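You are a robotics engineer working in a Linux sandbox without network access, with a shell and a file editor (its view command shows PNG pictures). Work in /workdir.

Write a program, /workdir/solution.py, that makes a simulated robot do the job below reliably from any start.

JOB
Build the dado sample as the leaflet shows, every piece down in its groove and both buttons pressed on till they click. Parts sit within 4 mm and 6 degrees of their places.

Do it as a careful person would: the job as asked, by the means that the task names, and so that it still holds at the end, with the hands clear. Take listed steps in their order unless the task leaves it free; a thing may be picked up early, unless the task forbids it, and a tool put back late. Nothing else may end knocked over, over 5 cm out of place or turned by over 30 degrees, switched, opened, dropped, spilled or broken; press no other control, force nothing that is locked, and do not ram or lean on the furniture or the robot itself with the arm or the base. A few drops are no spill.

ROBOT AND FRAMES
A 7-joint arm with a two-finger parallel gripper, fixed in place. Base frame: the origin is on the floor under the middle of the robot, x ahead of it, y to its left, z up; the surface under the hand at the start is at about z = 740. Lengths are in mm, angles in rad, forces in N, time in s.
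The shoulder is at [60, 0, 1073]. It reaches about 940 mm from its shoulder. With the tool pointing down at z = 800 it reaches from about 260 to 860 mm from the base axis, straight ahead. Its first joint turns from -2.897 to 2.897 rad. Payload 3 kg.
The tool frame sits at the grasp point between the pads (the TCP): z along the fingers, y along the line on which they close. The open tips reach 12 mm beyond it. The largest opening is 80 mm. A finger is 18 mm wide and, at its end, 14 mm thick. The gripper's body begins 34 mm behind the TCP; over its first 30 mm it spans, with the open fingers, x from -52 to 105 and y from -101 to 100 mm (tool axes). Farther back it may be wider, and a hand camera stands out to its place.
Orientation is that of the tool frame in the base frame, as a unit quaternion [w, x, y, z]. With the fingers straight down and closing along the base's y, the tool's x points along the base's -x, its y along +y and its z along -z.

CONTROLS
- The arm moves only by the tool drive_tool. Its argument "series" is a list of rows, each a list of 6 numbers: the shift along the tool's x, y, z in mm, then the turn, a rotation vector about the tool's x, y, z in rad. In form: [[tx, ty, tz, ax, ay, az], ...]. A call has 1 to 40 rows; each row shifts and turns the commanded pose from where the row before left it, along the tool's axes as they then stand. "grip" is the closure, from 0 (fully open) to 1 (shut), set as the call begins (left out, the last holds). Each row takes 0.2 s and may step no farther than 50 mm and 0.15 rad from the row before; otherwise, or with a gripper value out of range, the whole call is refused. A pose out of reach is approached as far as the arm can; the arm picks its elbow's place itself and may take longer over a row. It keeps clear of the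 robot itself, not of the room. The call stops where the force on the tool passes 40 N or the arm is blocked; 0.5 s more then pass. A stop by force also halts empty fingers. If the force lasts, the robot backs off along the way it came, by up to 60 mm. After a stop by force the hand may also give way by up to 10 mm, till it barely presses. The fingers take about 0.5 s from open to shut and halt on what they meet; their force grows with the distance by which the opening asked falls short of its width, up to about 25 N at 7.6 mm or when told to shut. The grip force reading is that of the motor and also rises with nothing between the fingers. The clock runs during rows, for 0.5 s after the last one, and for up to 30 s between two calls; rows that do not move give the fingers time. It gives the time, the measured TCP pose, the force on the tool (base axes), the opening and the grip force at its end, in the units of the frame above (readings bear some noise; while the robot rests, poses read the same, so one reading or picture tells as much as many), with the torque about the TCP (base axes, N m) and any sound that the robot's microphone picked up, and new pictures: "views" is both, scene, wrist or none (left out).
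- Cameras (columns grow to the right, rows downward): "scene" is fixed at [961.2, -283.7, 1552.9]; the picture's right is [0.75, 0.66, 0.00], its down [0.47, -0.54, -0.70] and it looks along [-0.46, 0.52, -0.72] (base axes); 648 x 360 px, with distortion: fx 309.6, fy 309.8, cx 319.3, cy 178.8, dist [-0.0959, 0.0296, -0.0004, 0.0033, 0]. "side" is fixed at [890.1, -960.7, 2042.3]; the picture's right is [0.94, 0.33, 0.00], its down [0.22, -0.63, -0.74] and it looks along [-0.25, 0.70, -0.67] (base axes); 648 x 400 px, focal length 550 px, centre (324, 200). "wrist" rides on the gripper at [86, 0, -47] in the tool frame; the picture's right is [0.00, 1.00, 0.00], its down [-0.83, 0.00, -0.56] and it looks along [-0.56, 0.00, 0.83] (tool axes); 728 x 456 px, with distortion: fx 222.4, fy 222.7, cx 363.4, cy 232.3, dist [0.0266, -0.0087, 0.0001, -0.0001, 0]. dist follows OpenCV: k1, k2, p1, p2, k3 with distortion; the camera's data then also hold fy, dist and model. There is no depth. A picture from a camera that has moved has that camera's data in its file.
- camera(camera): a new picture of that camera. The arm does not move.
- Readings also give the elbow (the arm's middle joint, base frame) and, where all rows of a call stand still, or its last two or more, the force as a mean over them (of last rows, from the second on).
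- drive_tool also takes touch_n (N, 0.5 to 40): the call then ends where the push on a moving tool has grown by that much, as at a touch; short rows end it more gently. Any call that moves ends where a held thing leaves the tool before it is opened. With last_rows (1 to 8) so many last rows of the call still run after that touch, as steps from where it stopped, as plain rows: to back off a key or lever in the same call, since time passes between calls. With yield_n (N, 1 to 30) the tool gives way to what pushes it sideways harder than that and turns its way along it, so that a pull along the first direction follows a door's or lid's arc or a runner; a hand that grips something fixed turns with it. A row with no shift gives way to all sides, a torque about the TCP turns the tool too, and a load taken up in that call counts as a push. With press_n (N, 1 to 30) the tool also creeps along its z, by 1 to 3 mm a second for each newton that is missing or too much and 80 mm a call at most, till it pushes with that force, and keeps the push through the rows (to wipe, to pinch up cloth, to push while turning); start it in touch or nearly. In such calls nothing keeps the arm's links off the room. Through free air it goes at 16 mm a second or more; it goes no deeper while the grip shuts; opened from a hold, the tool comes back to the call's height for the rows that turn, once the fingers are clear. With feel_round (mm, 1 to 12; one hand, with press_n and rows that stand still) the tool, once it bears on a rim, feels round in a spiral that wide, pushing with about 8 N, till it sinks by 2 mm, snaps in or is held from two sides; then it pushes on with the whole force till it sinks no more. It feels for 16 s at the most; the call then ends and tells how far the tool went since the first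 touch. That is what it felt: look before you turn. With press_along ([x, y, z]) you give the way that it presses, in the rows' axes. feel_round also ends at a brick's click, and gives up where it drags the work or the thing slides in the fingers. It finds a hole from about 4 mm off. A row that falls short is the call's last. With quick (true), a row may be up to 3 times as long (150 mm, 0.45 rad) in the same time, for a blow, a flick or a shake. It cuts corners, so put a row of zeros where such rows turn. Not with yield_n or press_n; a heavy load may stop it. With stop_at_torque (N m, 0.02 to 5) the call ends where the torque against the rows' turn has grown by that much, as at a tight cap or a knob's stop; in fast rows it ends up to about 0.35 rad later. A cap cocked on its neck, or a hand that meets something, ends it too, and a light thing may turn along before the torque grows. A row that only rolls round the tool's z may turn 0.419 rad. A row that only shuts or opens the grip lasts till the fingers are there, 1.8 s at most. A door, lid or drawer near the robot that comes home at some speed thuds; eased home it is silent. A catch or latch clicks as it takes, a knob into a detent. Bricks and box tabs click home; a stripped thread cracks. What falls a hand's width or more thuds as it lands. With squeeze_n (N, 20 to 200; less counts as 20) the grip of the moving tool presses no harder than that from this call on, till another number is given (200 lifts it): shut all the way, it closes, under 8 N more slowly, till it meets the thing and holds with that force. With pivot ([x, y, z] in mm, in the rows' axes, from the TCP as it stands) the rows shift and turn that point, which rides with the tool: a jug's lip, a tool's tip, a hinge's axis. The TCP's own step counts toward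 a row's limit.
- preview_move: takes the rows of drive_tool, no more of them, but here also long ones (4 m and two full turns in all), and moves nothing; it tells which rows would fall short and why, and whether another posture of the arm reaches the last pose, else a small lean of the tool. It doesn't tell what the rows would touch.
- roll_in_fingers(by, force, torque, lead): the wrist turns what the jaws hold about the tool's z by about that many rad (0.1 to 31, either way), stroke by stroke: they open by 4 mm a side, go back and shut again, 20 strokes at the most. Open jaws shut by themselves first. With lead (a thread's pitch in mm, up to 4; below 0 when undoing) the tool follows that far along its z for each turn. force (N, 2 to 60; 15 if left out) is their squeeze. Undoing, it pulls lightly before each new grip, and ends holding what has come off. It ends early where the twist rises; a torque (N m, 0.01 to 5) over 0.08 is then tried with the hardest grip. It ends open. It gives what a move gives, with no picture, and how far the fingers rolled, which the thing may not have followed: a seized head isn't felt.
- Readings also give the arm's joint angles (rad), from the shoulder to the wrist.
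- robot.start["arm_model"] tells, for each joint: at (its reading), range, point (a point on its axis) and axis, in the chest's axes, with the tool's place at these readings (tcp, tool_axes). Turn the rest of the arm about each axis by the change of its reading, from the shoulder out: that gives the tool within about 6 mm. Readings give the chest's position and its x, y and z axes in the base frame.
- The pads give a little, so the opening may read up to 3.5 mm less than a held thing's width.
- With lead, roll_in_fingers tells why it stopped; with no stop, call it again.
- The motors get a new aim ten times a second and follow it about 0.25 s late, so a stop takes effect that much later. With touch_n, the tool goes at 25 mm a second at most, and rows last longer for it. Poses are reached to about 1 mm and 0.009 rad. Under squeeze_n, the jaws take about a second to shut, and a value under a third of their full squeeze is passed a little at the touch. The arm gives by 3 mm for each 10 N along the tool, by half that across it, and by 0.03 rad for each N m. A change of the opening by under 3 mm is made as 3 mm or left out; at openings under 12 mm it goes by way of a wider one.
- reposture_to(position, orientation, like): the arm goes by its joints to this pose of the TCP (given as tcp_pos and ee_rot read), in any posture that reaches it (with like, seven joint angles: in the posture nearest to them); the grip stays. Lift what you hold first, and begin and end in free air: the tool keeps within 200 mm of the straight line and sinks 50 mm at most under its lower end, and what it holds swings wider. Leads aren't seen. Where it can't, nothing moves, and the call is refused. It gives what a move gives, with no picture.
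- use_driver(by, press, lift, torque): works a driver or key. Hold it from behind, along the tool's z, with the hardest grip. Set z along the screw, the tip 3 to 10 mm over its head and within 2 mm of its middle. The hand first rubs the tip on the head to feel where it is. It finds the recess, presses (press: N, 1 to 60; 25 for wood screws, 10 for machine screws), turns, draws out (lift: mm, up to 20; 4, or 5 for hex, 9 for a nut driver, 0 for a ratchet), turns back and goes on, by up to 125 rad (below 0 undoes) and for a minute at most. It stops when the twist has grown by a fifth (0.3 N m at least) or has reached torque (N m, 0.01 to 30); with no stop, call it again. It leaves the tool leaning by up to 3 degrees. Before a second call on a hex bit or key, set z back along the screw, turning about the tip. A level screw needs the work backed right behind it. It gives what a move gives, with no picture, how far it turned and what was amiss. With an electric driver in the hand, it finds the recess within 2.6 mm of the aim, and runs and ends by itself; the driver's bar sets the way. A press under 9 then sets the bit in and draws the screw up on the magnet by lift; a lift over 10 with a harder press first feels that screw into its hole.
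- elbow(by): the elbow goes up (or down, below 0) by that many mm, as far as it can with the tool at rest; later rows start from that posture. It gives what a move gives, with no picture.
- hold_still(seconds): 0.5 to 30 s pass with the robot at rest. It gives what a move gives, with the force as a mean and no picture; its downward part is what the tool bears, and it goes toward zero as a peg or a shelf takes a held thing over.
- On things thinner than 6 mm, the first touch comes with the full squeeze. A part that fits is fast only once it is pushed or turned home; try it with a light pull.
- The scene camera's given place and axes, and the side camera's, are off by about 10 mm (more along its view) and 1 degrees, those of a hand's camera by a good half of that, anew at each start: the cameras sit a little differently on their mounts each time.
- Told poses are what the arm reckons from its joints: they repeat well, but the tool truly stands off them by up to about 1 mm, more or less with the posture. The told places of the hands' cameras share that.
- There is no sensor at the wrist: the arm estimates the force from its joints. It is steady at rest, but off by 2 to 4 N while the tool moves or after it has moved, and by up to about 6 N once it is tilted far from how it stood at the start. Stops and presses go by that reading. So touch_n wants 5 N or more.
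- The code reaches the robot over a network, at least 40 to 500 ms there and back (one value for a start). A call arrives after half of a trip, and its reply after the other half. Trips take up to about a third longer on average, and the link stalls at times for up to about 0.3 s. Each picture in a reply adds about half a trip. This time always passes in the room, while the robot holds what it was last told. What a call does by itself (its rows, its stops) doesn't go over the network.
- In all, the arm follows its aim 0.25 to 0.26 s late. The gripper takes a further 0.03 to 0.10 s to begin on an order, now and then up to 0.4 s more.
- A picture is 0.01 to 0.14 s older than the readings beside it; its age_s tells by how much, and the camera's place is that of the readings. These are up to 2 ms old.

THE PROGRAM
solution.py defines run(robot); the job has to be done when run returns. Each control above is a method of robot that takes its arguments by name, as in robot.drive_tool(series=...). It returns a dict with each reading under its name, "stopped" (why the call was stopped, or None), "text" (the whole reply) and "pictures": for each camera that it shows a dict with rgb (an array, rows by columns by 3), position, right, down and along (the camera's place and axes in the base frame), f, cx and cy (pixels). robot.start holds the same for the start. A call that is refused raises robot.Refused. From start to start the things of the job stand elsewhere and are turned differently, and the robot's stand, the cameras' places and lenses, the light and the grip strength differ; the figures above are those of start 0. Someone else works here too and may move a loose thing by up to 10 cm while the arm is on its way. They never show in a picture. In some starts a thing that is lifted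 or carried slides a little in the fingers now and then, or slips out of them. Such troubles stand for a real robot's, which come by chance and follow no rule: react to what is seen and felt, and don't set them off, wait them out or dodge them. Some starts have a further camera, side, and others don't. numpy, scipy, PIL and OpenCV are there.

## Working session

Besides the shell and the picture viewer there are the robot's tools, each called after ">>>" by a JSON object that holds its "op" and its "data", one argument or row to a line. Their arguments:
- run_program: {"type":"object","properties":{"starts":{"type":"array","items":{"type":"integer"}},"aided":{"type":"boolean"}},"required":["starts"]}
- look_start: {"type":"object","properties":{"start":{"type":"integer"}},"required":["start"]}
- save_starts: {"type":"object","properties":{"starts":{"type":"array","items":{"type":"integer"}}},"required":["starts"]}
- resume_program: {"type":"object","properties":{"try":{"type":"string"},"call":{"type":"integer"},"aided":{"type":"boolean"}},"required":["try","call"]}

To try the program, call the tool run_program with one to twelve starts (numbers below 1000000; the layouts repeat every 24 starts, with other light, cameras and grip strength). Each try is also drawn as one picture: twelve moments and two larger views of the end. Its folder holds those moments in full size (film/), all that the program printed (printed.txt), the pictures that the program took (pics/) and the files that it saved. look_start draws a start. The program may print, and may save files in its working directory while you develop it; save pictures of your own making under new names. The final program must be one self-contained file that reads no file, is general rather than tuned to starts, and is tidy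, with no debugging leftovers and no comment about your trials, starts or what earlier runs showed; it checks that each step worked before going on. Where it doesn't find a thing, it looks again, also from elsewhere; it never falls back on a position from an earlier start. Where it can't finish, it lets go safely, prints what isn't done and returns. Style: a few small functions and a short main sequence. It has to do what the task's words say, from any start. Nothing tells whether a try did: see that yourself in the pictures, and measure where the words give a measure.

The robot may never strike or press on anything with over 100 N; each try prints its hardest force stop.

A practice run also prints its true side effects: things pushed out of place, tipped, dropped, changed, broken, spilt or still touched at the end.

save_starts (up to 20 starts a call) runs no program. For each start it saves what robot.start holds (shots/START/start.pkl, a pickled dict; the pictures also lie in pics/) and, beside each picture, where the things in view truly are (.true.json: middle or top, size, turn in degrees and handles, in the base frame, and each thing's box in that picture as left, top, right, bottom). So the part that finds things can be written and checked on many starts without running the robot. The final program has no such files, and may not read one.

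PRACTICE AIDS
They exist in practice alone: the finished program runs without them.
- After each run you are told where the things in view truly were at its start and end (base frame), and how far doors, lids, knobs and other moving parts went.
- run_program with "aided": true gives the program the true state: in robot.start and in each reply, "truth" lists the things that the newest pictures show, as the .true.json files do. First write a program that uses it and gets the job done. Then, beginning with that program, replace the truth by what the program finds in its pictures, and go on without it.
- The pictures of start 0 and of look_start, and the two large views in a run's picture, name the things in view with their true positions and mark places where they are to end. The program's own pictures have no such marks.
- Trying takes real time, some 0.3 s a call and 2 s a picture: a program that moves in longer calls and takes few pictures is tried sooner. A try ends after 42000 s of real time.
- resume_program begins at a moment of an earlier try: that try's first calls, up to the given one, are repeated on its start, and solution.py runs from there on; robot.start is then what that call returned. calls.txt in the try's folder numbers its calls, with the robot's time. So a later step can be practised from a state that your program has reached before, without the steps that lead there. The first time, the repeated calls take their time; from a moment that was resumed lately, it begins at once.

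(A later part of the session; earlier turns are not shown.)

```bash
cd /workdir; cat src/h_bench.py src/i_plan.py src/j_work.py
```

```text
# ---------------------------------------------------------------- what is on the table

def lattice(span, pitch):
    """A level grid of points over (x0, x1, y0, y1)."""
    x, y = np.meshgrid(np.arange(span[0], span[1], pitch), np.arange(span[2], span[3], pitch))
    return np.stack([x, y, 0.0 * x], -1)


class Part:
    def __init__(self, kind, pose=None):
        self.kind, self.pose, self.seated = kind, pose, False

    @property
    def body(self):
        return self.kind.shape, self.pose

    @property
    def middle(self):
        return apply(self.pose, self.kind.shape.middle)


class Bench:
    """The kit, the leaflet and the parts, as far as they have been found."""

    def __init__(self, kit, pictures):
        self.kit, self.parts = kit, []
        board = apply(kit, lattice(BOARD_SPAN[:4], 20).reshape(-1, 3))
        colours = np.concatenate([sample(p.smooth, px[seen]) for p in pictures for px, seen in [p.project(board)]])
        self.board_colour = np.median(colours[colours.sum(1) > np.median(colours.sum(1))], 0)
        grid = lattice((-900, 900, -600, 800), 4) - BOARD_THICK * Z
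        table = np.maximum(self.share_of("blue", apply(kit, grid), pictures), BOARD.solid.depth(
            grid.reshape(-1, 3)).reshape(grid.shape[:2]) < 1) - 0.3
        xs, ys = grid[0, :, 0], grid[:, 0, 1]
        along, across = (np.cumsum(v) for v in (table[np.abs(ys + 100) < 200].sum(0), table[:, np.abs(xs) < 550].sum(1)))
        self.table_span = xs[along.argmin()], xs[along.argmax()], ys[across.argmin()], ys[across.argmax()]

    def share_of(self, colour, points, pictures):
        """The share of the pictures in which each point has this colour."""
        total, count = 0, 0.1
        for picture in pictures:
            px, seen = picture.project(points)
            total = total + seen * sample(colour_classes(picture, self.board_colour)[colour], px)
            count = count + seen
        return total / count

    def solids(self, but=None):
        """Colours and boxes of all that is known."""
        table = Boxes.of([(*self.table_span, -BOARD_THICK - 40, -BOARD_THICK)])
        fixed = [("blue", table), ("board", BOARD.solid), ("wood", KIT.solid.take(KIT.solid.c[:, 2] > 0))]
        return [(colour, boxes.at(self.kit)) for colour, boxes in fixed] + [
            (p.kind.colour, p.kind.shape.bulk.at(p.pose).grown(6 * (p.kind is LEAFLET)))
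            for p in self.parts if p is not but and p.pose is not None]

    def boxes(self, but=None):
        return Boxes.join(boxes for _, boxes in self.solids(but))

    def ground(self, points, but=None):
        """The height of what lies under each point."""
        boxes = self.boxes(but)
        start = boxes.local(points * (1, 1, 0) + 2000 * Z)
        way = 1e-9 - boxes.R[:, 2]
        enter, leave = (-start / way - boxes.h / np.abs(way)).max(2), (-start / way + boxes.h / np.abs(way)).min(2)
        return np.where(enter < leave, 2000 - enter, TABLE_Z).max(1)


def ramp(value, zero, one):
    return np.clip((value - zero) / (one - zero), 0, 1)


def colour_classes(picture, board_colour):
    """How much each pixel looks like each colour, judged against the board's so that the light drops out."""
    r, g, b = np.moveaxis(np.log((picture.smooth + 8) / (board_colour + 8)).astype(np.float32), 2, 0)
    cool, light = b - r, (r + g + b) / 3
    green = g - r - cool / 3
    blue = ramp(cool - np.maximum(light, 0), 0.38, 0.48) * ramp(green, 0.2, 0.14)
    pale = ramp(np.abs(green), 0.09, 0.05) * (1 - blue) * ramp(light, -1.4, -1.0)
    return {"blue": blue, "board": pale, "cream": pale, "white": pale * ramp(cool, 0.1, 0.25) * ramp(light, -0.6, -0.3),
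            "green": np.maximum(ramp(green, 0.04, 0.1) * ramp(light, 0.1, -0.2) * (1 - blue),
                                ramp(green, -0.03, 0.04) * ramp(light, -0.8, -1.1)),
            "red": ramp(green, -0.05, -0.1) * ramp(light, -0.2, -0.5)}


def edge_field(picture, mask):
    """Edge strength with the doubled angle of the edge's normal within a mask, spread over a few pixels."""
    dx, dy = (cv2.Sobel(picture.smooth, cv2.CV_32F, *order) / 8 for order in ((1, 0), (0, 1)))
    field = np.dstack([(dx * dx - dy * dy).sum(2), (2 * dx * dy).sum(2)])
    faint = (0.05 * picture.smooth.mean(2) + 3) ** 2
    return cv2.GaussianBlur(field * (mask / (np.linalg.norm(field, axis=2) + faint))[..., None], (0, 0), 1.5)


def straight_edges(picture, mask):
    """The eye and the rays through both ends of each straight edge that lies mostly within the mask."""
    lines = cv2.createLineSegmentDetector().detect(cv2.cvtColor(picture.rgb, cv2.COLOR_RGB2GRAY))[0]
    ends = np.zeros((1, 2, 2)) if lines is None else lines.reshape(-1, 2, 2).astype(float)
    along = np.einsum("kj,nji->nki", np.linspace((0.9, 0.1), (0.1, 0.9), 7), ends)
    rows = np.concatenate([np.tile(picture.pose[:3, 3], (len(ends), 1, 1)), picture.rays(ends)], 1)
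    return rows[sample(mask.astype(np.float32), along).mean(1) > 0.6]


class Clues:
    """What some pictures say for and against a part standing somewhere, beside all that is known."""

    def __init__(self, bench, part, pictures):
        self.shape, self.views, self.lines, colour = part.kind.shape, [], [], part.kind.colour
        solids = bench.solids(part)
        for picture in pictures:
            depth, number = picture.render(Boxes.join([boxes for _, boxes in solids] + [picture.blockers]))
            names = np.array([name for name, boxes in solids for _ in boxes.c] + ["?"] * (len(picture.blockers.c) + 1))
            classes, printed = colour_classes(picture, bench.board_colour), (names == "white")[number // 3]
            alike = np.isin(names, ("?", colour, "wood") + ("board",) * (colour == "cream"))[number // 3]
            merit = np.where(alike, 0.2 + 0.5 * classes["white"] * (colour == "cream"), 1) * ~printed
            plain = (ndimage.maximum_filter(number, 4) == ndimage.minimum_filter(number, 4)) & ~printed
            self.views.append((picture, depth, (classes[colour] * (1 + merit) - 1).astype(np.float32), edge_field(picture, plain)))
            self.lines.append(straight_edges(picture, plain & (number >= 0) & ndimage.maximum_filter(classes[colour] > 0.5, 5)))
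        self.rng = np.random.default_rng(len(pictures))
        inside = self.rng.uniform(self.shape.low, self.shape.high, (2000, 3))
        self.inside = inside[self.shape.bulk.depth(inside) < -0.5][:32]
        odds = self.shape.crease * (np.abs(self.shape.ways) @ (self.shape.high - self.shape.low)) ** -0.4
        self.rim = self.rng.choice(len(odds), 90, p=odds / odds.sum())

    @staticmethod
    def _in_sight(picture, depth, points):
        px, seen = picture.project(points)
        column, row = np.moveaxis(px.astype(int) * seen[..., None], -1, 0)
        to_eye = picture.pose[:3, 3].astype(points.dtype) - points
        return px, seen & (np.einsum("...i,...i", to_eye, to_eye) < (depth[row, column] + 3) ** 2), to_eye

    def colour(self, points):
        """From -1 (the wrong colour in all pictures, or in none of them) to 1 for each point."""
        total, count = 0, 0
        for picture, depth, merit, _ in self.views:
            px, seen, _ = self._in_sight(picture, depth, points)
            total, count = total + seen * sample(merit, px), count + seen
        return np.where(count > 0, total / (0.8 * count + 0.2 * len(self.views)), -1)

    def edges(self, R, middles, rim):
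        """How well these edge points lie on edges that nothing known accounts for."""
        shape, total, count = self.shape, 0, 0
        offsets, ways, *faces = ((v[rim] @ R.transpose(0, 2, 1)).astype(np.float32) for v in (
            shape.points - shape.middle, shape.ways, shape.face_a, shape.face_b))
        points = offsets + middles[:, None].astype(np.float32)
        for picture, depth, _, field in self.views:
            px, seen, to_eye = self._in_sight(picture, depth, points)
            seen &= np.maximum(*(np.einsum("...i,...i", face, to_eye) for face in faces)) > 0
            (u, v), (c, s) = (np.moveaxis(a, 2, 0) for a in (picture.project(points + ways)[0] - px, sample(field, px)))
            total += (seen * (c * (v * v - u * u) - 2 * s * u * v) / (u * u + v * v + 1e-6)).mean(1)
            count += seen.mean(1)
        return total / (0.8 * count + 0.12 * len(self.views))

    def score(self, R, middles, share=1.0):
        """How well the part would fit with these turns and middles, judged by a share of its points."""
        inside = (self.inside[:int(32 * share)] - self.shape.middle) @ R.transpose(0, 2, 1) + middles[:, None]
        return self.colour(inside.astype(np.float32)).mean(1) + 3 * self.edges(R, middles, self.rim[:int(90 * share)])


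def yawed(angles, R):
    return Rotation.from_rotvec(np.outer(angles, Z)).as_matrix() @ R


def guesses_by_colour(bench, part, clues, spots, count):
    """Random resting poses (turns and middles) over those spots where the part's colour is seen."""
    faces, ground = np.array(part.kind.faces), bench.ground(spots, part)
    heights = np.abs(faces[:, 2]) @ (part.kind.shape.high - part.kind.shape.middle)
    middles = np.concatenate([np.c_[spots[:, :2], ground + height] for height in heights])
    odds = np.exp(5 * clues.colour(middles))
    drawn = clues.rng.choice(len(middles), count, p=odds / odds.sum())
    return yawed(clues.rng.uniform(0, 2 * np.pi, count), faces[drawn // len(spots)]), middles[drawn]


def guesses_by_lines(bench, part, clues, spots, count):
    """Random resting poses over the spots that put one of the part's edges on a straight edge in a picture."""
    shape, rng, lines = part.kind.shape, clues.rng, np.concatenate(clues.lines)
    if not len(lines):
        return np.zeros((0, 3, 3)), np.zeros((0, 3))
    odds = np.linalg.norm(lines[:, 1] - lines[:, 2], axis=1) ** 1.5
    eye, first, last = lines[rng.choice(len(lines), count, p=odds / odds.sum())].transpose(1, 0, 2)
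    R, k = rng.choice(part.kind.faces, count), rng.choice(np.flatnonzero(shape.crease), count)
    way, normal = np.einsum("nij,nj->ni", R, shape.ways[k]), np.cross(first, last)
    yaw = np.arctan2(normal[:, 0], -normal[:, 1]) - np.arctan2(way[:, 1], way[:, 0]) + np.pi * rng.integers(2, size=count)
    R = yawed(np.where(np.abs(way[:, 2]) < 0.9, yaw, rng.uniform(0, 2 * np.pi, count)), R)
    offset = np.einsum("nij,nj->ni", R, shape.points[k] - shape.middle)
    z = bench.kit[2, 3] - BOARD_THICK * rng.integers(2, size=count) + np.abs(R[:, 2]) @ (shape.high - shape.middle)
    ray = first + (last - first) * rng.uniform(0, 1, (count, 1))
    middles = eye + ray * ((z + offset[:, 2] - eye[:, 2]) / ray[:, 2])[:, None] - offset
    over = cKDTree(spots[:, :2]).query(middles[:, :2], distance_upper_bound=10)[0] < 10
    return R[over], middles[over]


def candidates(bench, part, clues, spots):
    """The likeliest poses of a part that rests over one of the spots, bred from random ones."""
    shape, rng = part.kind.shape, clues.rng
    R, middles = map(np.concatenate, zip(guesses_by_colour(bench, part, clues, spots, 12000),
                                         guesses_by_lines(bench, part, clues, spots, 24000)))
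    best = np.argsort(-clues.score(R, middles, 0.2))[:2000]
    R, middles = R[best], middles[best]
    score, size = clues.score(R, middles), shape.high - shape.middle
    for keep, step in ((150, 4), (80, 3), (60, 3), (40, 2), (30, 1.5), (20, 1)):
        parents = np.repeat(fittest(middles, score, keep), 8)
        turn = rng.normal(0, step / np.sqrt((size ** 2).sum() - size ** 2), (len(parents), 3))
        shift = R[parents] @ rng.normal(0, step * (0.5 + size / 50), (len(parents), 3))[..., None]
        young = R[parents] @ Rotation.from_rotvec(turn).as_matrix(), middles[parents] + shift[..., 0] * (1, 1, 0.6)
        R, middles = np.concatenate([R, young[0]]), np.concatenate([middles, young[1]])
        score = np.r_[score, clues.score(*young)]
    return [frame(middles[k], R[k]) @ frame(-shape.middle) for k in fittest(middles, score, 3, 1)]


def fittest(middles, score, count, crowd=8):
    """The best, but no more than a crowd of them close together."""
    chosen = []
    for k in np.argsort(-score):
        if (np.abs(middles[chosen] - middles[k]).max(1) < 15).sum() < crowd:
            chosen.append(k)
        if len(chosen) == count:
            break
    return chosen


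def levelled(bench, part, pose):
    """The nearest pose in which the part rests flat on what is under it, or None if that is far off."""
    shape = part.kind.shape
    up = max((face[2] for face in part.kind.faces), key=lambda up: up @ pose[2, :3])
    lean, middle = np.cross(pose[:3, :3] @ up, Z), apply(pose, shape.middle)
    flat = frame(middle, lean) @ frame(rot=pose[:3, :3]) @ frame(-shape.middle)
    corners = apply(flat, shape.corners)
    drop = corners[:, 2].min() - bench.ground(middle[None], part)[0]
    return shifted(flat, -drop * Z) if up @ pose[2, :3] > 0.97 and abs(drop) < 7 else None


def fitted(bench, part, pose, pictures, reaches):
    """How well the part's edges show once laid on those of the pictures, and its pose then: flat if that does as well."""
    shape, hiders = part.kind.shape, bench.boxes(part)

    def laid(pose, spread, reaches, bonus):
        pose = align([(shape, pose)], pictures, hiders, frame(apply(pose, shape.middle)), spread, reaches) @ pose
        weights = support([(shape, pose)], pictures, hiders)
        return bonus * weights.sum() / (len(weights) + 30), pose
    fits = [laid(pose, (5, 5, 5, 0.1, 0.1, 0.1), reaches, 0.9)]
    for flat in (levelled(bench, part, pose), levelled(bench, part, fits[0][1])):
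        if flat is not None:
            fits.append(laid(flat, (5, 5, 0.2, 2e-4, 2e-4, 0.1), reaches, 1.0))
    return max(fits, key=lambda fit: fit[0])


def ways_round(bench, part, pose, pictures):
    """The fits of the part turned each way in which it fills about the same room, the best first."""
    fits = [fitted(bench, part, pose @ flip, pictures, (5, 3, 2, 1.5)) for flip in part.kind.flips]
    return sorted(fits, key=lambda fit: -fit[0])


def search(bench, part, pictures, spots):
    """The part's likeliest pose over the spots and how sure that is (about 1 for a chance likeness, 3 for a part)."""
    shape, clues, found = part.kind.shape, Clues(bench, part, pictures), []
    size = shape.high - shape.middle
    slides = np.outer(np.linspace(-0.8, 0.8, 81), size * (size == size.max()))
    for pose in candidates(bench, part, clues, spots):
        pose = fitted(bench, part, pose, pictures, (8, 6, 4, 3, 2))[1]
        scores = clues.score(np.tile(pose[:3, :3], (len(slides), 1, 1)), apply(pose, shape.middle + slides))
        shown, pose = ways_round(bench, part, pose @ frame(slides[scores.argmax()]), pictures)[0]
        overlap = min(0, 2 + shape.bulk.at(pose).gap(bench.boxes(part)))
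        found.append((clues.score(pose[None, :3, :3], apply(pose, shape.middle[None]))[0] + 2 * shown + 0.2 * overlap, pose))
    return max(found, key=lambda one: one[0])


# ---------------------------------------------------------------- how to hold a part

PAD_AHEAD = 3.0
FINGER_GAPS = (10.0, 6.0, 4.0, 2.5)
ROBOT_FOOT = Boxes.of([(-150, 200, -150, 150, 0, 1250)])


class Hold:
    """The tool's pose in a part's frame, the part's width between the pads, and how poor a hold that is."""

    def __init__(self, tool, width, cost):
        self.tool, self.width, self.cost = tool, width, cost


def holds_of(kind):
    shape, found = kind.shape, []
    for axis in np.flatnonzero(shape.high - shape.low < 60):
        spots = [(shape.middle[k],) if k == axis else values for k, values in enumerate(kind.spots)]
        for ranked, side, angle in itertools.product(itertools.product(*map(enumerate, spots)), (1, -1), range(0, 360, 15)):
            (ranks, spot), y, z = zip(*ranked), side * np.eye(3)[axis], np.eye(3)[axis - 1]
            tool = frame(spot, np.c_[np.cross(y, z), y, z]) @ turned(Y, angle) @ frame(-PAD_AHEAD * Z)
            if PALM.at(tool).gap(shape.bulk) > 2.5:
                found.append(Hold(tool, (shape.high - shape.low)[axis], 0.1 * sum(ranks)))
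    return found


def room_for(tool, width, obstacles):
    """The widest opening that leaves the fingers as much room outside as inside, and the hand's clearance then."""
    gaps = [hand_boxes(width + 2 * gap).at(tool).gap(obstacles, 12) for gap in FINGER_GAPS]
    best = np.argmax(np.minimum(gaps, FINGER_GAPS) + 0.01 * np.array(gaps))
    return width + 2 * FINGER_GAPS[best], gaps[best]


def effort(joints, tool, width, obstacles):
    """How awkward it is to come down to this pose with the hand; infinite where that can't be done."""
    clearance = room_for(tool, width, obstacles)[1]
    if clearance < 1.2:
        return np.inf
    postures = [joints.posture(tool), joints.posture(shifted(tool, 140 * Z))]
    if any(q is None for q in postures) or np.abs(postures[0] - postures[1]).max() > 1:
        return np.inf
    margin = min(map(joints.margin, postures))
    if margin < 0.08 or joints.links(postures[0]).gap(obstacles) < 10:
        return np.inf
    return 2 / clearance + 3 * max(0, 0.4 - margin)


def cheapest_way(cost, first, last):
    """The cheapest chain (place, hold), (next place, same hold), ... of up to four moves from a first place to a last."""
    reach, trail = [np.where(first, 0, np.inf)], []
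    for _ in range(4):
        picked = reach[-1][:, None] + cost
        placed = picked.min(0) + cost + 3
        trail.append((picked.argmin(0), placed.argmin(1)))
        reach.append(placed.min(1))
    totals = np.where(last, reach[1:], np.inf)
    moves, place = np.unravel_index(totals.argmin(), totals.shape)
    way = []
    for origin, hold in trail[moves::-1] if np.isfinite(totals.min()) else ():
        way = [(origin[hold[place]], hold[place]), (place, hold[place])] + way
        place = origin[hold[place]]
    return way


def first_move(joints, bench, part, goal, rests):
    """The part's pose, a hold, and the pose to put it in: the goal, or a rest on the way there. None if there is no way."""
    alike, holds = part.kind.alike, holds_of(part.kind)
    places = np.array([pose @ like for pose in (part.pose, goal) for like in alike] + rests)
    tools = places[:, None] @ np.array([hold.tool for hold in holds])
    lowest = (tools[..., 2, :3] @ hand_boxes(30).corners().T).min(2) + tools[..., 2, 3]
    lean = np.arccos(np.clip(-tools[..., 2, 2], -1, 1))
    cost = np.where((lowest > TABLE_Z + 1) & (lean < 1.6) & (np.abs(tools[..., 2, 1]) < 0.65),
                    lean + 2 * np.abs(tools[..., 2, 1]) + [hold.cost for hold in holds], np.inf)
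    obstacles, group, tried = Boxes.join([bench.boxes(part), ROBOT_FOOT]), np.arange(len(places)) // len(alike), set()
    while True:
        way = cheapest_way(cost, group == 0, group == 1)
        if tried.issuperset(way):
            return (alike[way[0][0]], holds[way[0][1]], places[way[1][0]]) if way else None
        for place, hold in set(way) - tried:
            cost[place, hold] += effort(joints, tools[place, hold], holds[hold].width, obstacles)
        tried.update(way)


# ---------------------------------------------------------------- the work

class Builder:
    def __init__(self, robot):
        self.arm, self.bench, self.held, self.grasp = Arm(robot), None, None, None

    def look(self):
        """A picture whose place has been set right by the kit's edges in it, and the tool's place with it."""
        picture, bench = self.arm.picture(), self.bench
        if self.held:
            self.held.pose = picture.tool @ self.grasp
        motion = align([(KIT, bench.kit)], [picture], bench.boxes(), picture.tool, (0.6, 0.6, 0.6, 0.002, 0.002, 0.002),
                       (4, 3, 2, 1.5))
        self.arm.drift = inv(motion)
        picture.move(self.arm.drift)
        if self.held:
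            self.held.pose = picture.tool @ self.grasp
        return picture

    def pick(self, part, hold, like):
        arm, bench = self.arm, self.bench
        tool = part.pose @ like @ hold.tool
        opening = room_for(tool, hold.width, bench.boxes(part))[0]
        arm.travel(shifted(tool, 45 * Z), bench.boxes())
        picture = self.look()
        shown, pose = fitted(bench, part, part.pose, [picture], (10, 6, 4, 3, 2, 1.5))
        LOG(self, 'hover', picture, part, 'shown %.2f' % shown, delta(part.pose, pose))
        part.pose = pose @ like
        tool = part.pose @ hold.tool
        arm.grip(opening)
        arm.settle(shifted(tool, 30 * Z), within=0.7)
        ok = arm.drive([tool, tool], touch_n=6)
        e = delta(tool, arm.pose)
        arm.grip(0)
        self.held, self.grasp = part, inv(arm.pose) @ part.pose
        LOG(self, 'grip', None, part, ok, e, delta(tool, arm.pose), arm.opening, arm.reply['gripper_force'])
        self.grasp = squared(self.grasp, inv(hold.tool))
        arm.rise(30)

    def look_at_held(self):
        picture, part = self.look(), self.held
        motion = align([part.body], [picture], self.bench.boxes(part), picture.tool, (0.7, 0.25, 0.7, 0.003, 0.01, 0.003),
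                       (6, 4, 3, 2, 1.5))
        part.pose = motion @ part.pose
        before, self.grasp = self.grasp, inv(picture.tool) @ part.pose
        LOG(self, 'held', picture, part, 'shown %.2f' % support([part.body], [picture], self.bench.boxes(part)).mean(),
            delta(inv(self.grasp), inv(before)), 'drift', delta(self.arm.told, self.arm.pose))

    def insert(self, goal, mouths):
        arm, part, shape = self.arm, self.held, self.held.kind.shape
        assert arm.travel(shifted(goal, (mouths[0] + 4) * Z) @ inv(self.grasp), self.bench.boxes(part), shape.bulk.at(self.grasp))
        self.look_at_held()
        tries = iter(PECKS)
        offset = next(tries)
        for mouth in (*mouths, 0):
            while True:
                if mouth:
                    hover = shifted(goal @ frame(offset), (mouth + 2) * Z) @ inv(self.grasp)
                    if arm.pose[2, 3] > hover[2, 3] + 8:
                        arm.drive([shifted(arm.pose, (hover[2, 3] - arm.pose[2, 3]) * Z)], touch_n=6)
                        self.look_at_held()
                        hover = shifted(goal @ frame(offset), (mouth + 2) * Z) @ inv(self.grasp)
                    arm.settle(hover, self.grasp[:3, 3])
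                e = delta(goal, arm.pose @ self.grasp)
                drop = 6 if mouth else (arm.pose @ self.grasp)[2, 3] - goal[2, 3] + 3
                arm.drive(between(arm.pose, shifted(arm.pose, -drop * Z), 1.5), touch_n=6)
                height = (arm.pose @ self.grasp)[2, 3] - goal[2, 3]
                LOG(self, 'peck', None, part, mouth, offset, e, '->', delta(goal, arm.pose @ self.grasp), bool(arm.reply['stopped']), arm.reply['ft_force'])
                if not mouth or height < mouth - 2:
                    break
                offset = next(tries)
        self.look_at_held()

    def release(self, width):
        arm, part = self.arm, self.held
        part.pose = arm.pose @ self.grasp
        arm.grip(room_for(arm.pose, width, self.bench.boxes(part))[0])
        self.held = None
        arm.rise(45)


PECKS = [(0, 0, 0)] + [(x * r, y * r, 0) for r in (0.5, 0.9, 1.4) for x, y in ((0, 1), (0, -1), (1, 0), (-1, 0), (1, 1), (-1, -1), (1, -1), (-1, 1))]


def squared(grasp, planned):
    """The part's pose in the hand once the pads have centred it and laid it flat."""
    off = grasp @ inv(planned)
    return frame(off[:3, 3] * (1, 0, 1), rotvec(off) * Y) @ planned
```

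```bash
cd /workdir; cat lib.py devlog.py mk0.py tmain.py rec.py t7.py t8.py t12.py; ps aux | grep python | head; ls cache
```

```text
import pickle,glob,json,time,sys,os
from mont import mont
for n in ['a_geom','b_shapes','b2_kit','b3_parts','c_arm','e_vision','f_find','g_arm','h_bench','i_plan']:
    if os.path.exists(f'/workdir/src/{n}.py'): exec(compile(open(f'/workdir/src/{n}.py').read(),f'src/{n}.py','exec'))
np.set_printoptions(suppress=True,precision=2,linewidth=200)
def load(run): return pickle.load(open(glob.glob(f'/workdir/runs/{run}/log.pkl')[0],'rb'))
def survey(s): return load(f'00[89]_start{s}')
def tcp(r):
    q=r['ee_rot']; return frame(r['tcp_pos'],Rotation.from_quat([*q[1:],q[0]]).as_matrix())
def wpics(log):
    out=[]
    for r in log:
        if 'wrist' not in r['pictures']: continue
        out.append(Picture(r['pictures']['wrist'],tcp(r),r['gripper_width']))
    return out
def truth(s):
    th={}
    for f in glob.glob(f'/workdir/shots/{s}/pics/*.true.json'):
        for t in json.load(open(f))['things']: th[(t['name'],tuple(t['centre']))]=t
    return list(th.values())
def truekit(s):
    t=[t for t in truth(s) if t['name']=='skirting board'][0]
    return frame((*t['centre'][:2],752),np.radians(t['yaw'])*Z)@frame((0,92,0))
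def overlay(p,things,box=None,s=2,hiders=None):
    x0,y0,x1,y1=box or (0,0,*p.size)
    im=cv2.resize(p.rgb[y0:y1,x0:x1,::-1],None,fx=s,fy=s,interpolation=cv2.INTER_CUBIC)
    if things:
        e=Edges(p,things,hiders or NOTHING)
        for q in p.project(e.points)[0]:
            cv2.circle(im,tuple((((q-(x0,y0)+.5)*s-.5)*16).astype(int)),10,(255,0,255),-1,cv2.LINE_AA,4)
    return im
def around(p,pt,w=60,h=None):
    h=h or w
    c=p.project(np.array([pt]))[0][0].astype(int)
    x0=int(np.clip(c[0]-w,0,p.size[0]-2*w));y0=int(np.clip(c[1]-h,0,p.size[1]-2*h))
    return (x0,y0,x0+2*w,y0+2*h)
def rect(p,T,r1,r2,s,grid=10,gamma=1):
    a=np.arange(r1[0],r1[1],1/s);b=np.arange(r2[1],r2[0],-1/s)
    A,B=np.meshgrid(a,b)
    uv=p.project(apply(T,np.stack([A,B,0*A],-1)))[0].astype(np.float32)
    im=cv2.remap(np.ascontiguousarray(p.rgb[:,:,::-1]),uv,None,cv2.INTER_CUBIC)
    im=np.clip(255*(im/255.)**gamma,0,255).astype(np.uint8)
    if grid:
      for x in np.arange(np.ceil(r1[0]/grid)*grid,r1[1],grid):
        cv2.putText(im,'%g'%x,(int((x-r1[0])*s)-10,12),0,.4,(255,0,255))
        for y in np.arange(np.ceil(r2[0]/grid)*grid,r2[1],grid):
            cv2.circle(im,(int(round((x-r1[0])*s)),int(round((r2[1]-y)*s))),1,(255,0,255),-1)
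      for y in np.arange(np.ceil(r2[0]/grid)*grid,r2[1],grid): cv2.putText(im,'%g'%y,(0,int((r2[1]-y)*s)+4),0,.4,(255,0,255))
    return im
def calibrated(s):
    f=f'/workdir/cache/cal{s}.pkl'
    log=survey(s);P=wpics(log)
    if os.path.exists(f): m,K=pickle.load(open(f,'rb'))
    else:
        K0,_=spot_board(P)
        R=[calibrate(P,K0@frame((0,d,0))) for d in (-15,0,15)]
        m,K,_=max(R,key=lambda r:r[2]); pickle.dump((m,K),open(f,'wb'))
    for p in P: p.pose=p.pose@m
    return P,m,K


import pickle, time
np.set_printoptions(suppress=True, precision=2, linewidth=250)
RECORD, T0 = [], time.time()


def delta(A, B):
    e = inv(A) @ B
    return '[%.2f %.2f %.2f|%.0f %.0f %.0f]' % (*e[:3, 3], *rotvec(e) * 1000)


def LOG(b, tag, picture, part, *words):
    if picture is not None:
        d = {k: v for k, v in picture.__dict__.items() if k not in ('smooth', 'blockers', 'rgb')}
        d['blockers'] = (picture.blockers.c, picture.blockers.R, picture.blockers.h)
        d['png'] = cv2.imencode('.png', picture.rgb)[1].tobytes()
        RECORD.append(dict(tag=tag, picture=d, part=b.bench.parts.index(part) if part else None, kit=b.bench.kit, span=b.bench.table_span,
                           board=b.bench.board_colour, parts=[(p.kind.name, p.pose, p.seated) for p in b.bench.parts]))
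    print('%4.0f %4.0f' % (time.time() - T0, b.arm.reply['t']), '#%d' % (len(RECORD) - 1) if picture is not None else '  ', tag, part.kind.name[:5] if part else '', *words, flush=True)


def SAVE():
    pickle.dump(RECORD, open('rec.pkl', 'wb'))
from lib import *
s=int(sys.argv[1])
from t8 import world
P,K,b=world(s);m=pickle.load(open(f'cache/cal{s}.pkl','rb'))[0]
for p in b.parts:
    if p.kind is not LEAFLET: p.pose=fitted(b,p,p.pose,P,(3,2,1.5))[1]
print('KNOWN=',repr(dict(mount=m.tolist(),kit=K.tolist(),span=[float(v) for v in b.table_span],board=b.board_colour.tolist(),parts=[(p.kind.name,p.pose.tolist()) for p in b.parts])))
KINDS={k.name:k for k in (LEAFLET,CHAIR_RAIL,SKIRTING,TOP_RAIL,SHOE,POST,PLINTH,BUTTON,BEADBOARD)}
def known(robot):
    B=Builder(robot);b=B.bench=Bench.__new__(Bench)
    b.kit,b.table_span,b.board_colour=np.array(KNOWN['kit']),KNOWN['span'],np.array(KNOWN['board'])
    b.parts=[Part(KINDS[n],np.array(T)) for n,T in KNOWN['parts']];B.arm.mount=np.array(KNOWN['mount'])
    return B
def run(robot):
    B=known(robot);b=B.bench
    try:
        for kind,g,mouths in STEPS[:4]+STEPS[6:16]:
            goal=b.kit@frame(g)
            p=min([p for p in b.parts if p.kind is kind and not p.seated],key=lambda p:np.linalg.norm(p.middle-goal[:3,3]))
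            like,hold,goal=first_move(B.arm.joints,b,p,goal,[])
            B.pick(p,hold,like);B.insert(goal,mouths);B.release(hold.width)
            pic=B.look();p.pose=align([p.body],[pic],b.boxes(p),p.pose,(.5,.5,.5,.005,.005,.005),(4,3,2,1.5))@p.pose;shown=support([p.body],[pic],b.boxes(p)).mean();p.seated=True
            LOG(B,'after',pic,p,'shown %.2f'%shown,delta(goal,p.pose))
    finally: SAVE()
from lib import *
KINDS={k.name:k for k in (LEAFLET,CHAIR_RAIL,SKIRTING,TOP_RAIL,SHOE,POST,PLINTH,BUTTON,BEADBOARD)}
def records(run): return pickle.load(open(glob.glob(f'/workdir/runs/{run}*/rec.pkl')[0],'rb'))
def unpack(r):
    p=Picture.__new__(Picture);d=dict(r['picture']);p.rgb=cv2.imdecode(np.frombuffer(d.pop('png'),np.uint8),1);p.blockers=Boxes(*d.pop('blockers'));p.__dict__.update(d)
    p.smooth=cv2.GaussianBlur(p.rgb.astype(np.float32),(0,0),.6)
    b=Bench.__new__(Bench);b.kit,b.table_span,b.board_colour=r['kit'],r['span'],r['board'];b.parts=[]
    for n,T,s in r['parts']: b.parts.append(Part(KINDS[n],T));b.parts[-1].seated=s
    return p,b,(b.parts[r['part']] if r['part'] is not None else None)
def show(r,box=None,s=1,what='all'):
    p,b,part=unpack(r)
    things={'all':[(KIT,b.kit)]+[q.body for q in b.parts if q.pose is not None],'part':[(KIT,b.kit)]+([part.body] if part and part.pose is not None else []),'none':None}[what]
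    return overlay(p,things,box,s,b.boxes(part).grown(-.3))
if __name__=='__main__':
    R=records(sys.argv[1]);a=sys.argv
    box=eval(a[5]) if len(a)>5 else None
    mont([show(R[int(i)],box,float(a[3]) if len(a)>3 else 1,a[4] if len(a)>4 else 'all') for i in a[2].split(',')],cols=int(a[6]) if len(a)>6 else min(2,len(a[2].split(','))))
from lib import *
NAME={POST:'fluted post',PLINTH:'plinth block',SHOE:'shoe moulding',TOP_RAIL:'grooved top rail',CHAIR_RAIL:'chair rail',SKIRTING:'skirting board',BUTTON:'x',LEAFLET:'x'}
def setup(s):
    P,m,K=calibrated(s)
    b=Bench(K,P)
    b.parts=[Part(BEADBOARD,K@frame((x,y,0))) for x in(-265,265) for y in RACK_YS]
    return P,K,b
if __name__=='__main__':
  for s in map(int,sys.argv[1:]):
    P,K,b=setup(s);rng=np.random.default_rng(0);t0=time.time()
    spots=apply(K,lattice(b.table_span,6).reshape(-1,3))
    print('==',s,end=' ')
    for k in (LEAFLET,CHAIR_RAIL,SKIRTING,TOP_RAIL,SHOE,POST,POST,PLINTH,PLINTH,BUTTON,BUTTON):
        p=Part(k);sc,p.pose=search(b,p,P,spots);b.parts.append(p)
        e=min([np.linalg.norm(p.middle-t['centre']) for t in truth(s) if t['name']==NAME[k]],default=-1)
        print(k.name[:3],'%.0f'%e if 0<=e<20 else apply(inv(K),p.middle).round(),'%.1f'%sc,'' if p.pose[2,2]>.999 else 'T%.0f'%np.degrees(np.arccos(p.pose[2,2])),end='| ')
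    print(round(time.time()-t0),flush=True)
    pickle.dump([(p.kind.name,p.pose) for p in b.parts],open(f'cache/parts{s}.pkl','wb'))
from lib import *
from t7 import setup
KINDS={k.name:k for k in (LEAFLET,CHAIR_RAIL,SKIRTING,TOP_RAIL,SHOE,POST,PLINTH,BUTTON,BEADBOARD)}
def world(s):
    P,K,b=setup(s)
    f=f'cache/good{s}.pkl';b.parts=[Part(KINDS[n],T) for n,T in pickle.load(open(f if os.path.exists(f) else f'cache/parts{s}.pkl','rb'))]
    return P,K,b
if __name__=='__main__':
  for s in map(int,sys.argv[1:]):
    P,K,b=world(s); J=Kinematics(survey(s)[0])
    print('robot in kit',apply(inv(K),(0,0,752)))
    for kind,g in STEPS:
        goal=K@frame(g)
        p=min([p for p in b.parts if p.kind is kind and not p.seated],key=lambda p:np.linalg.norm(p.middle-goal[:3,3]))
        t0=time.time();r=first_move(J,b,p,goal,[])
        if r is None: print(kind.name,'none',round(time.time()-t0,1))
        else:
            a,h,c=r;o=b.boxes(p)
            T=inv(K)@c@h.tool
            print(kind.name,'tcp',h.tool[:3,3],'z',T[:3,2],'x',T[:3,0],'pickz',(a@h.tool)[2,2].round(2),np.round(room_for(a@h.tool,h.width,o),1),np.round(room_for(c@h.tool,h.width,o),1),round(time.time()-t0,1))
        p.pose,p.seated=goal,True
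from t7 import *
# best pose from truth: try faces x yaws about the true centre
def from_truth(b,p,P,t,clues):
    F=np.array(p.kind.faces);R=np.concatenate([yawed(np.radians(np.arange(0,360,2.)),f) for f in F])
    sc=clues.score(R,np.tile(np.array(t['centre'],float),(len(R),1)))
    out=[]
    for k in np.argsort(-sc)[:4]:
        shown,pose=ways_round(b,p,fitted(b,p,frame(t['centre'],R[k])@frame(-p.kind.shape.middle),P,(6,4,3,2))[1],P)[0]
        c=clues.score(pose[None,:3,:3],apply(pose,p.kind.shape.middle[None]))[0]
        out.append((c+2*shown,c,shown,pose))
    return max(out,key=lambda o:o[0])
if __name__=='__main__':
  for s in map(int,sys.argv[1:]):
    P,K,b=setup(s);print('==',s,end=' ')
    for k in (CHAIR_RAIL,SKIRTING,TOP_RAIL,SHOE,POST,PLINTH):
        for t in truth(s):
            if t['name']==NAME[k]:
                p=Part(k);tot,c,shown,p.pose=from_truth(b,p,P,t,Clues(b,p,P));b.parts.append(p)
                print(k.name[:3],apply(inv(K),t['centre']).round(),'e%.0f c%.1f s%.2f'%(np.linalg.norm(p.middle-t['centre']),c,shown),end='| ')
    print(flush=True);pickle.dump([(p.kind.name,p.pose) for p in b.parts],open(f'cache/true{s}.pkl','wb'))
agent     3996  0.0  0.0   4320  2640 ?        S    16:05   0:00 grep python
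cal0.pkl
cal1.pkl
cal10.pkl
cal11.pkl
cal12.pkl
cal13.pkl
cal14.pkl
cal15.pkl
cal16.pkl
cal17.pkl
cal18.pkl
cal19.pkl
cal2.pkl
cal20.pkl
cal21.pkl
cal22.pkl
cal23.pkl
cal3.pkl
cal4.pkl
cal5.pkl
cal6.pkl
cal7.pkl
cal8.pkl
cal9.pkl
col.pkl
good0.pkl
parts0.pkl
parts1.pkl
parts10.pkl
parts11.pkl
parts12.pkl
parts13.pkl
parts14.pkl
parts16.pkl
parts17.pkl
parts18.pkl
parts2.pkl
parts3.pkl
parts4.pkl
parts5.pkl
parts6.pkl
parts7.pkl
parts8.pkl
parts9.pkl
true0.pkl
true1.pkl
true12.pkl
true13.pkl
true14.pkl
true16.pkl
true17.pkl
true2.pkl
true7.pkl
true8.pkl
```

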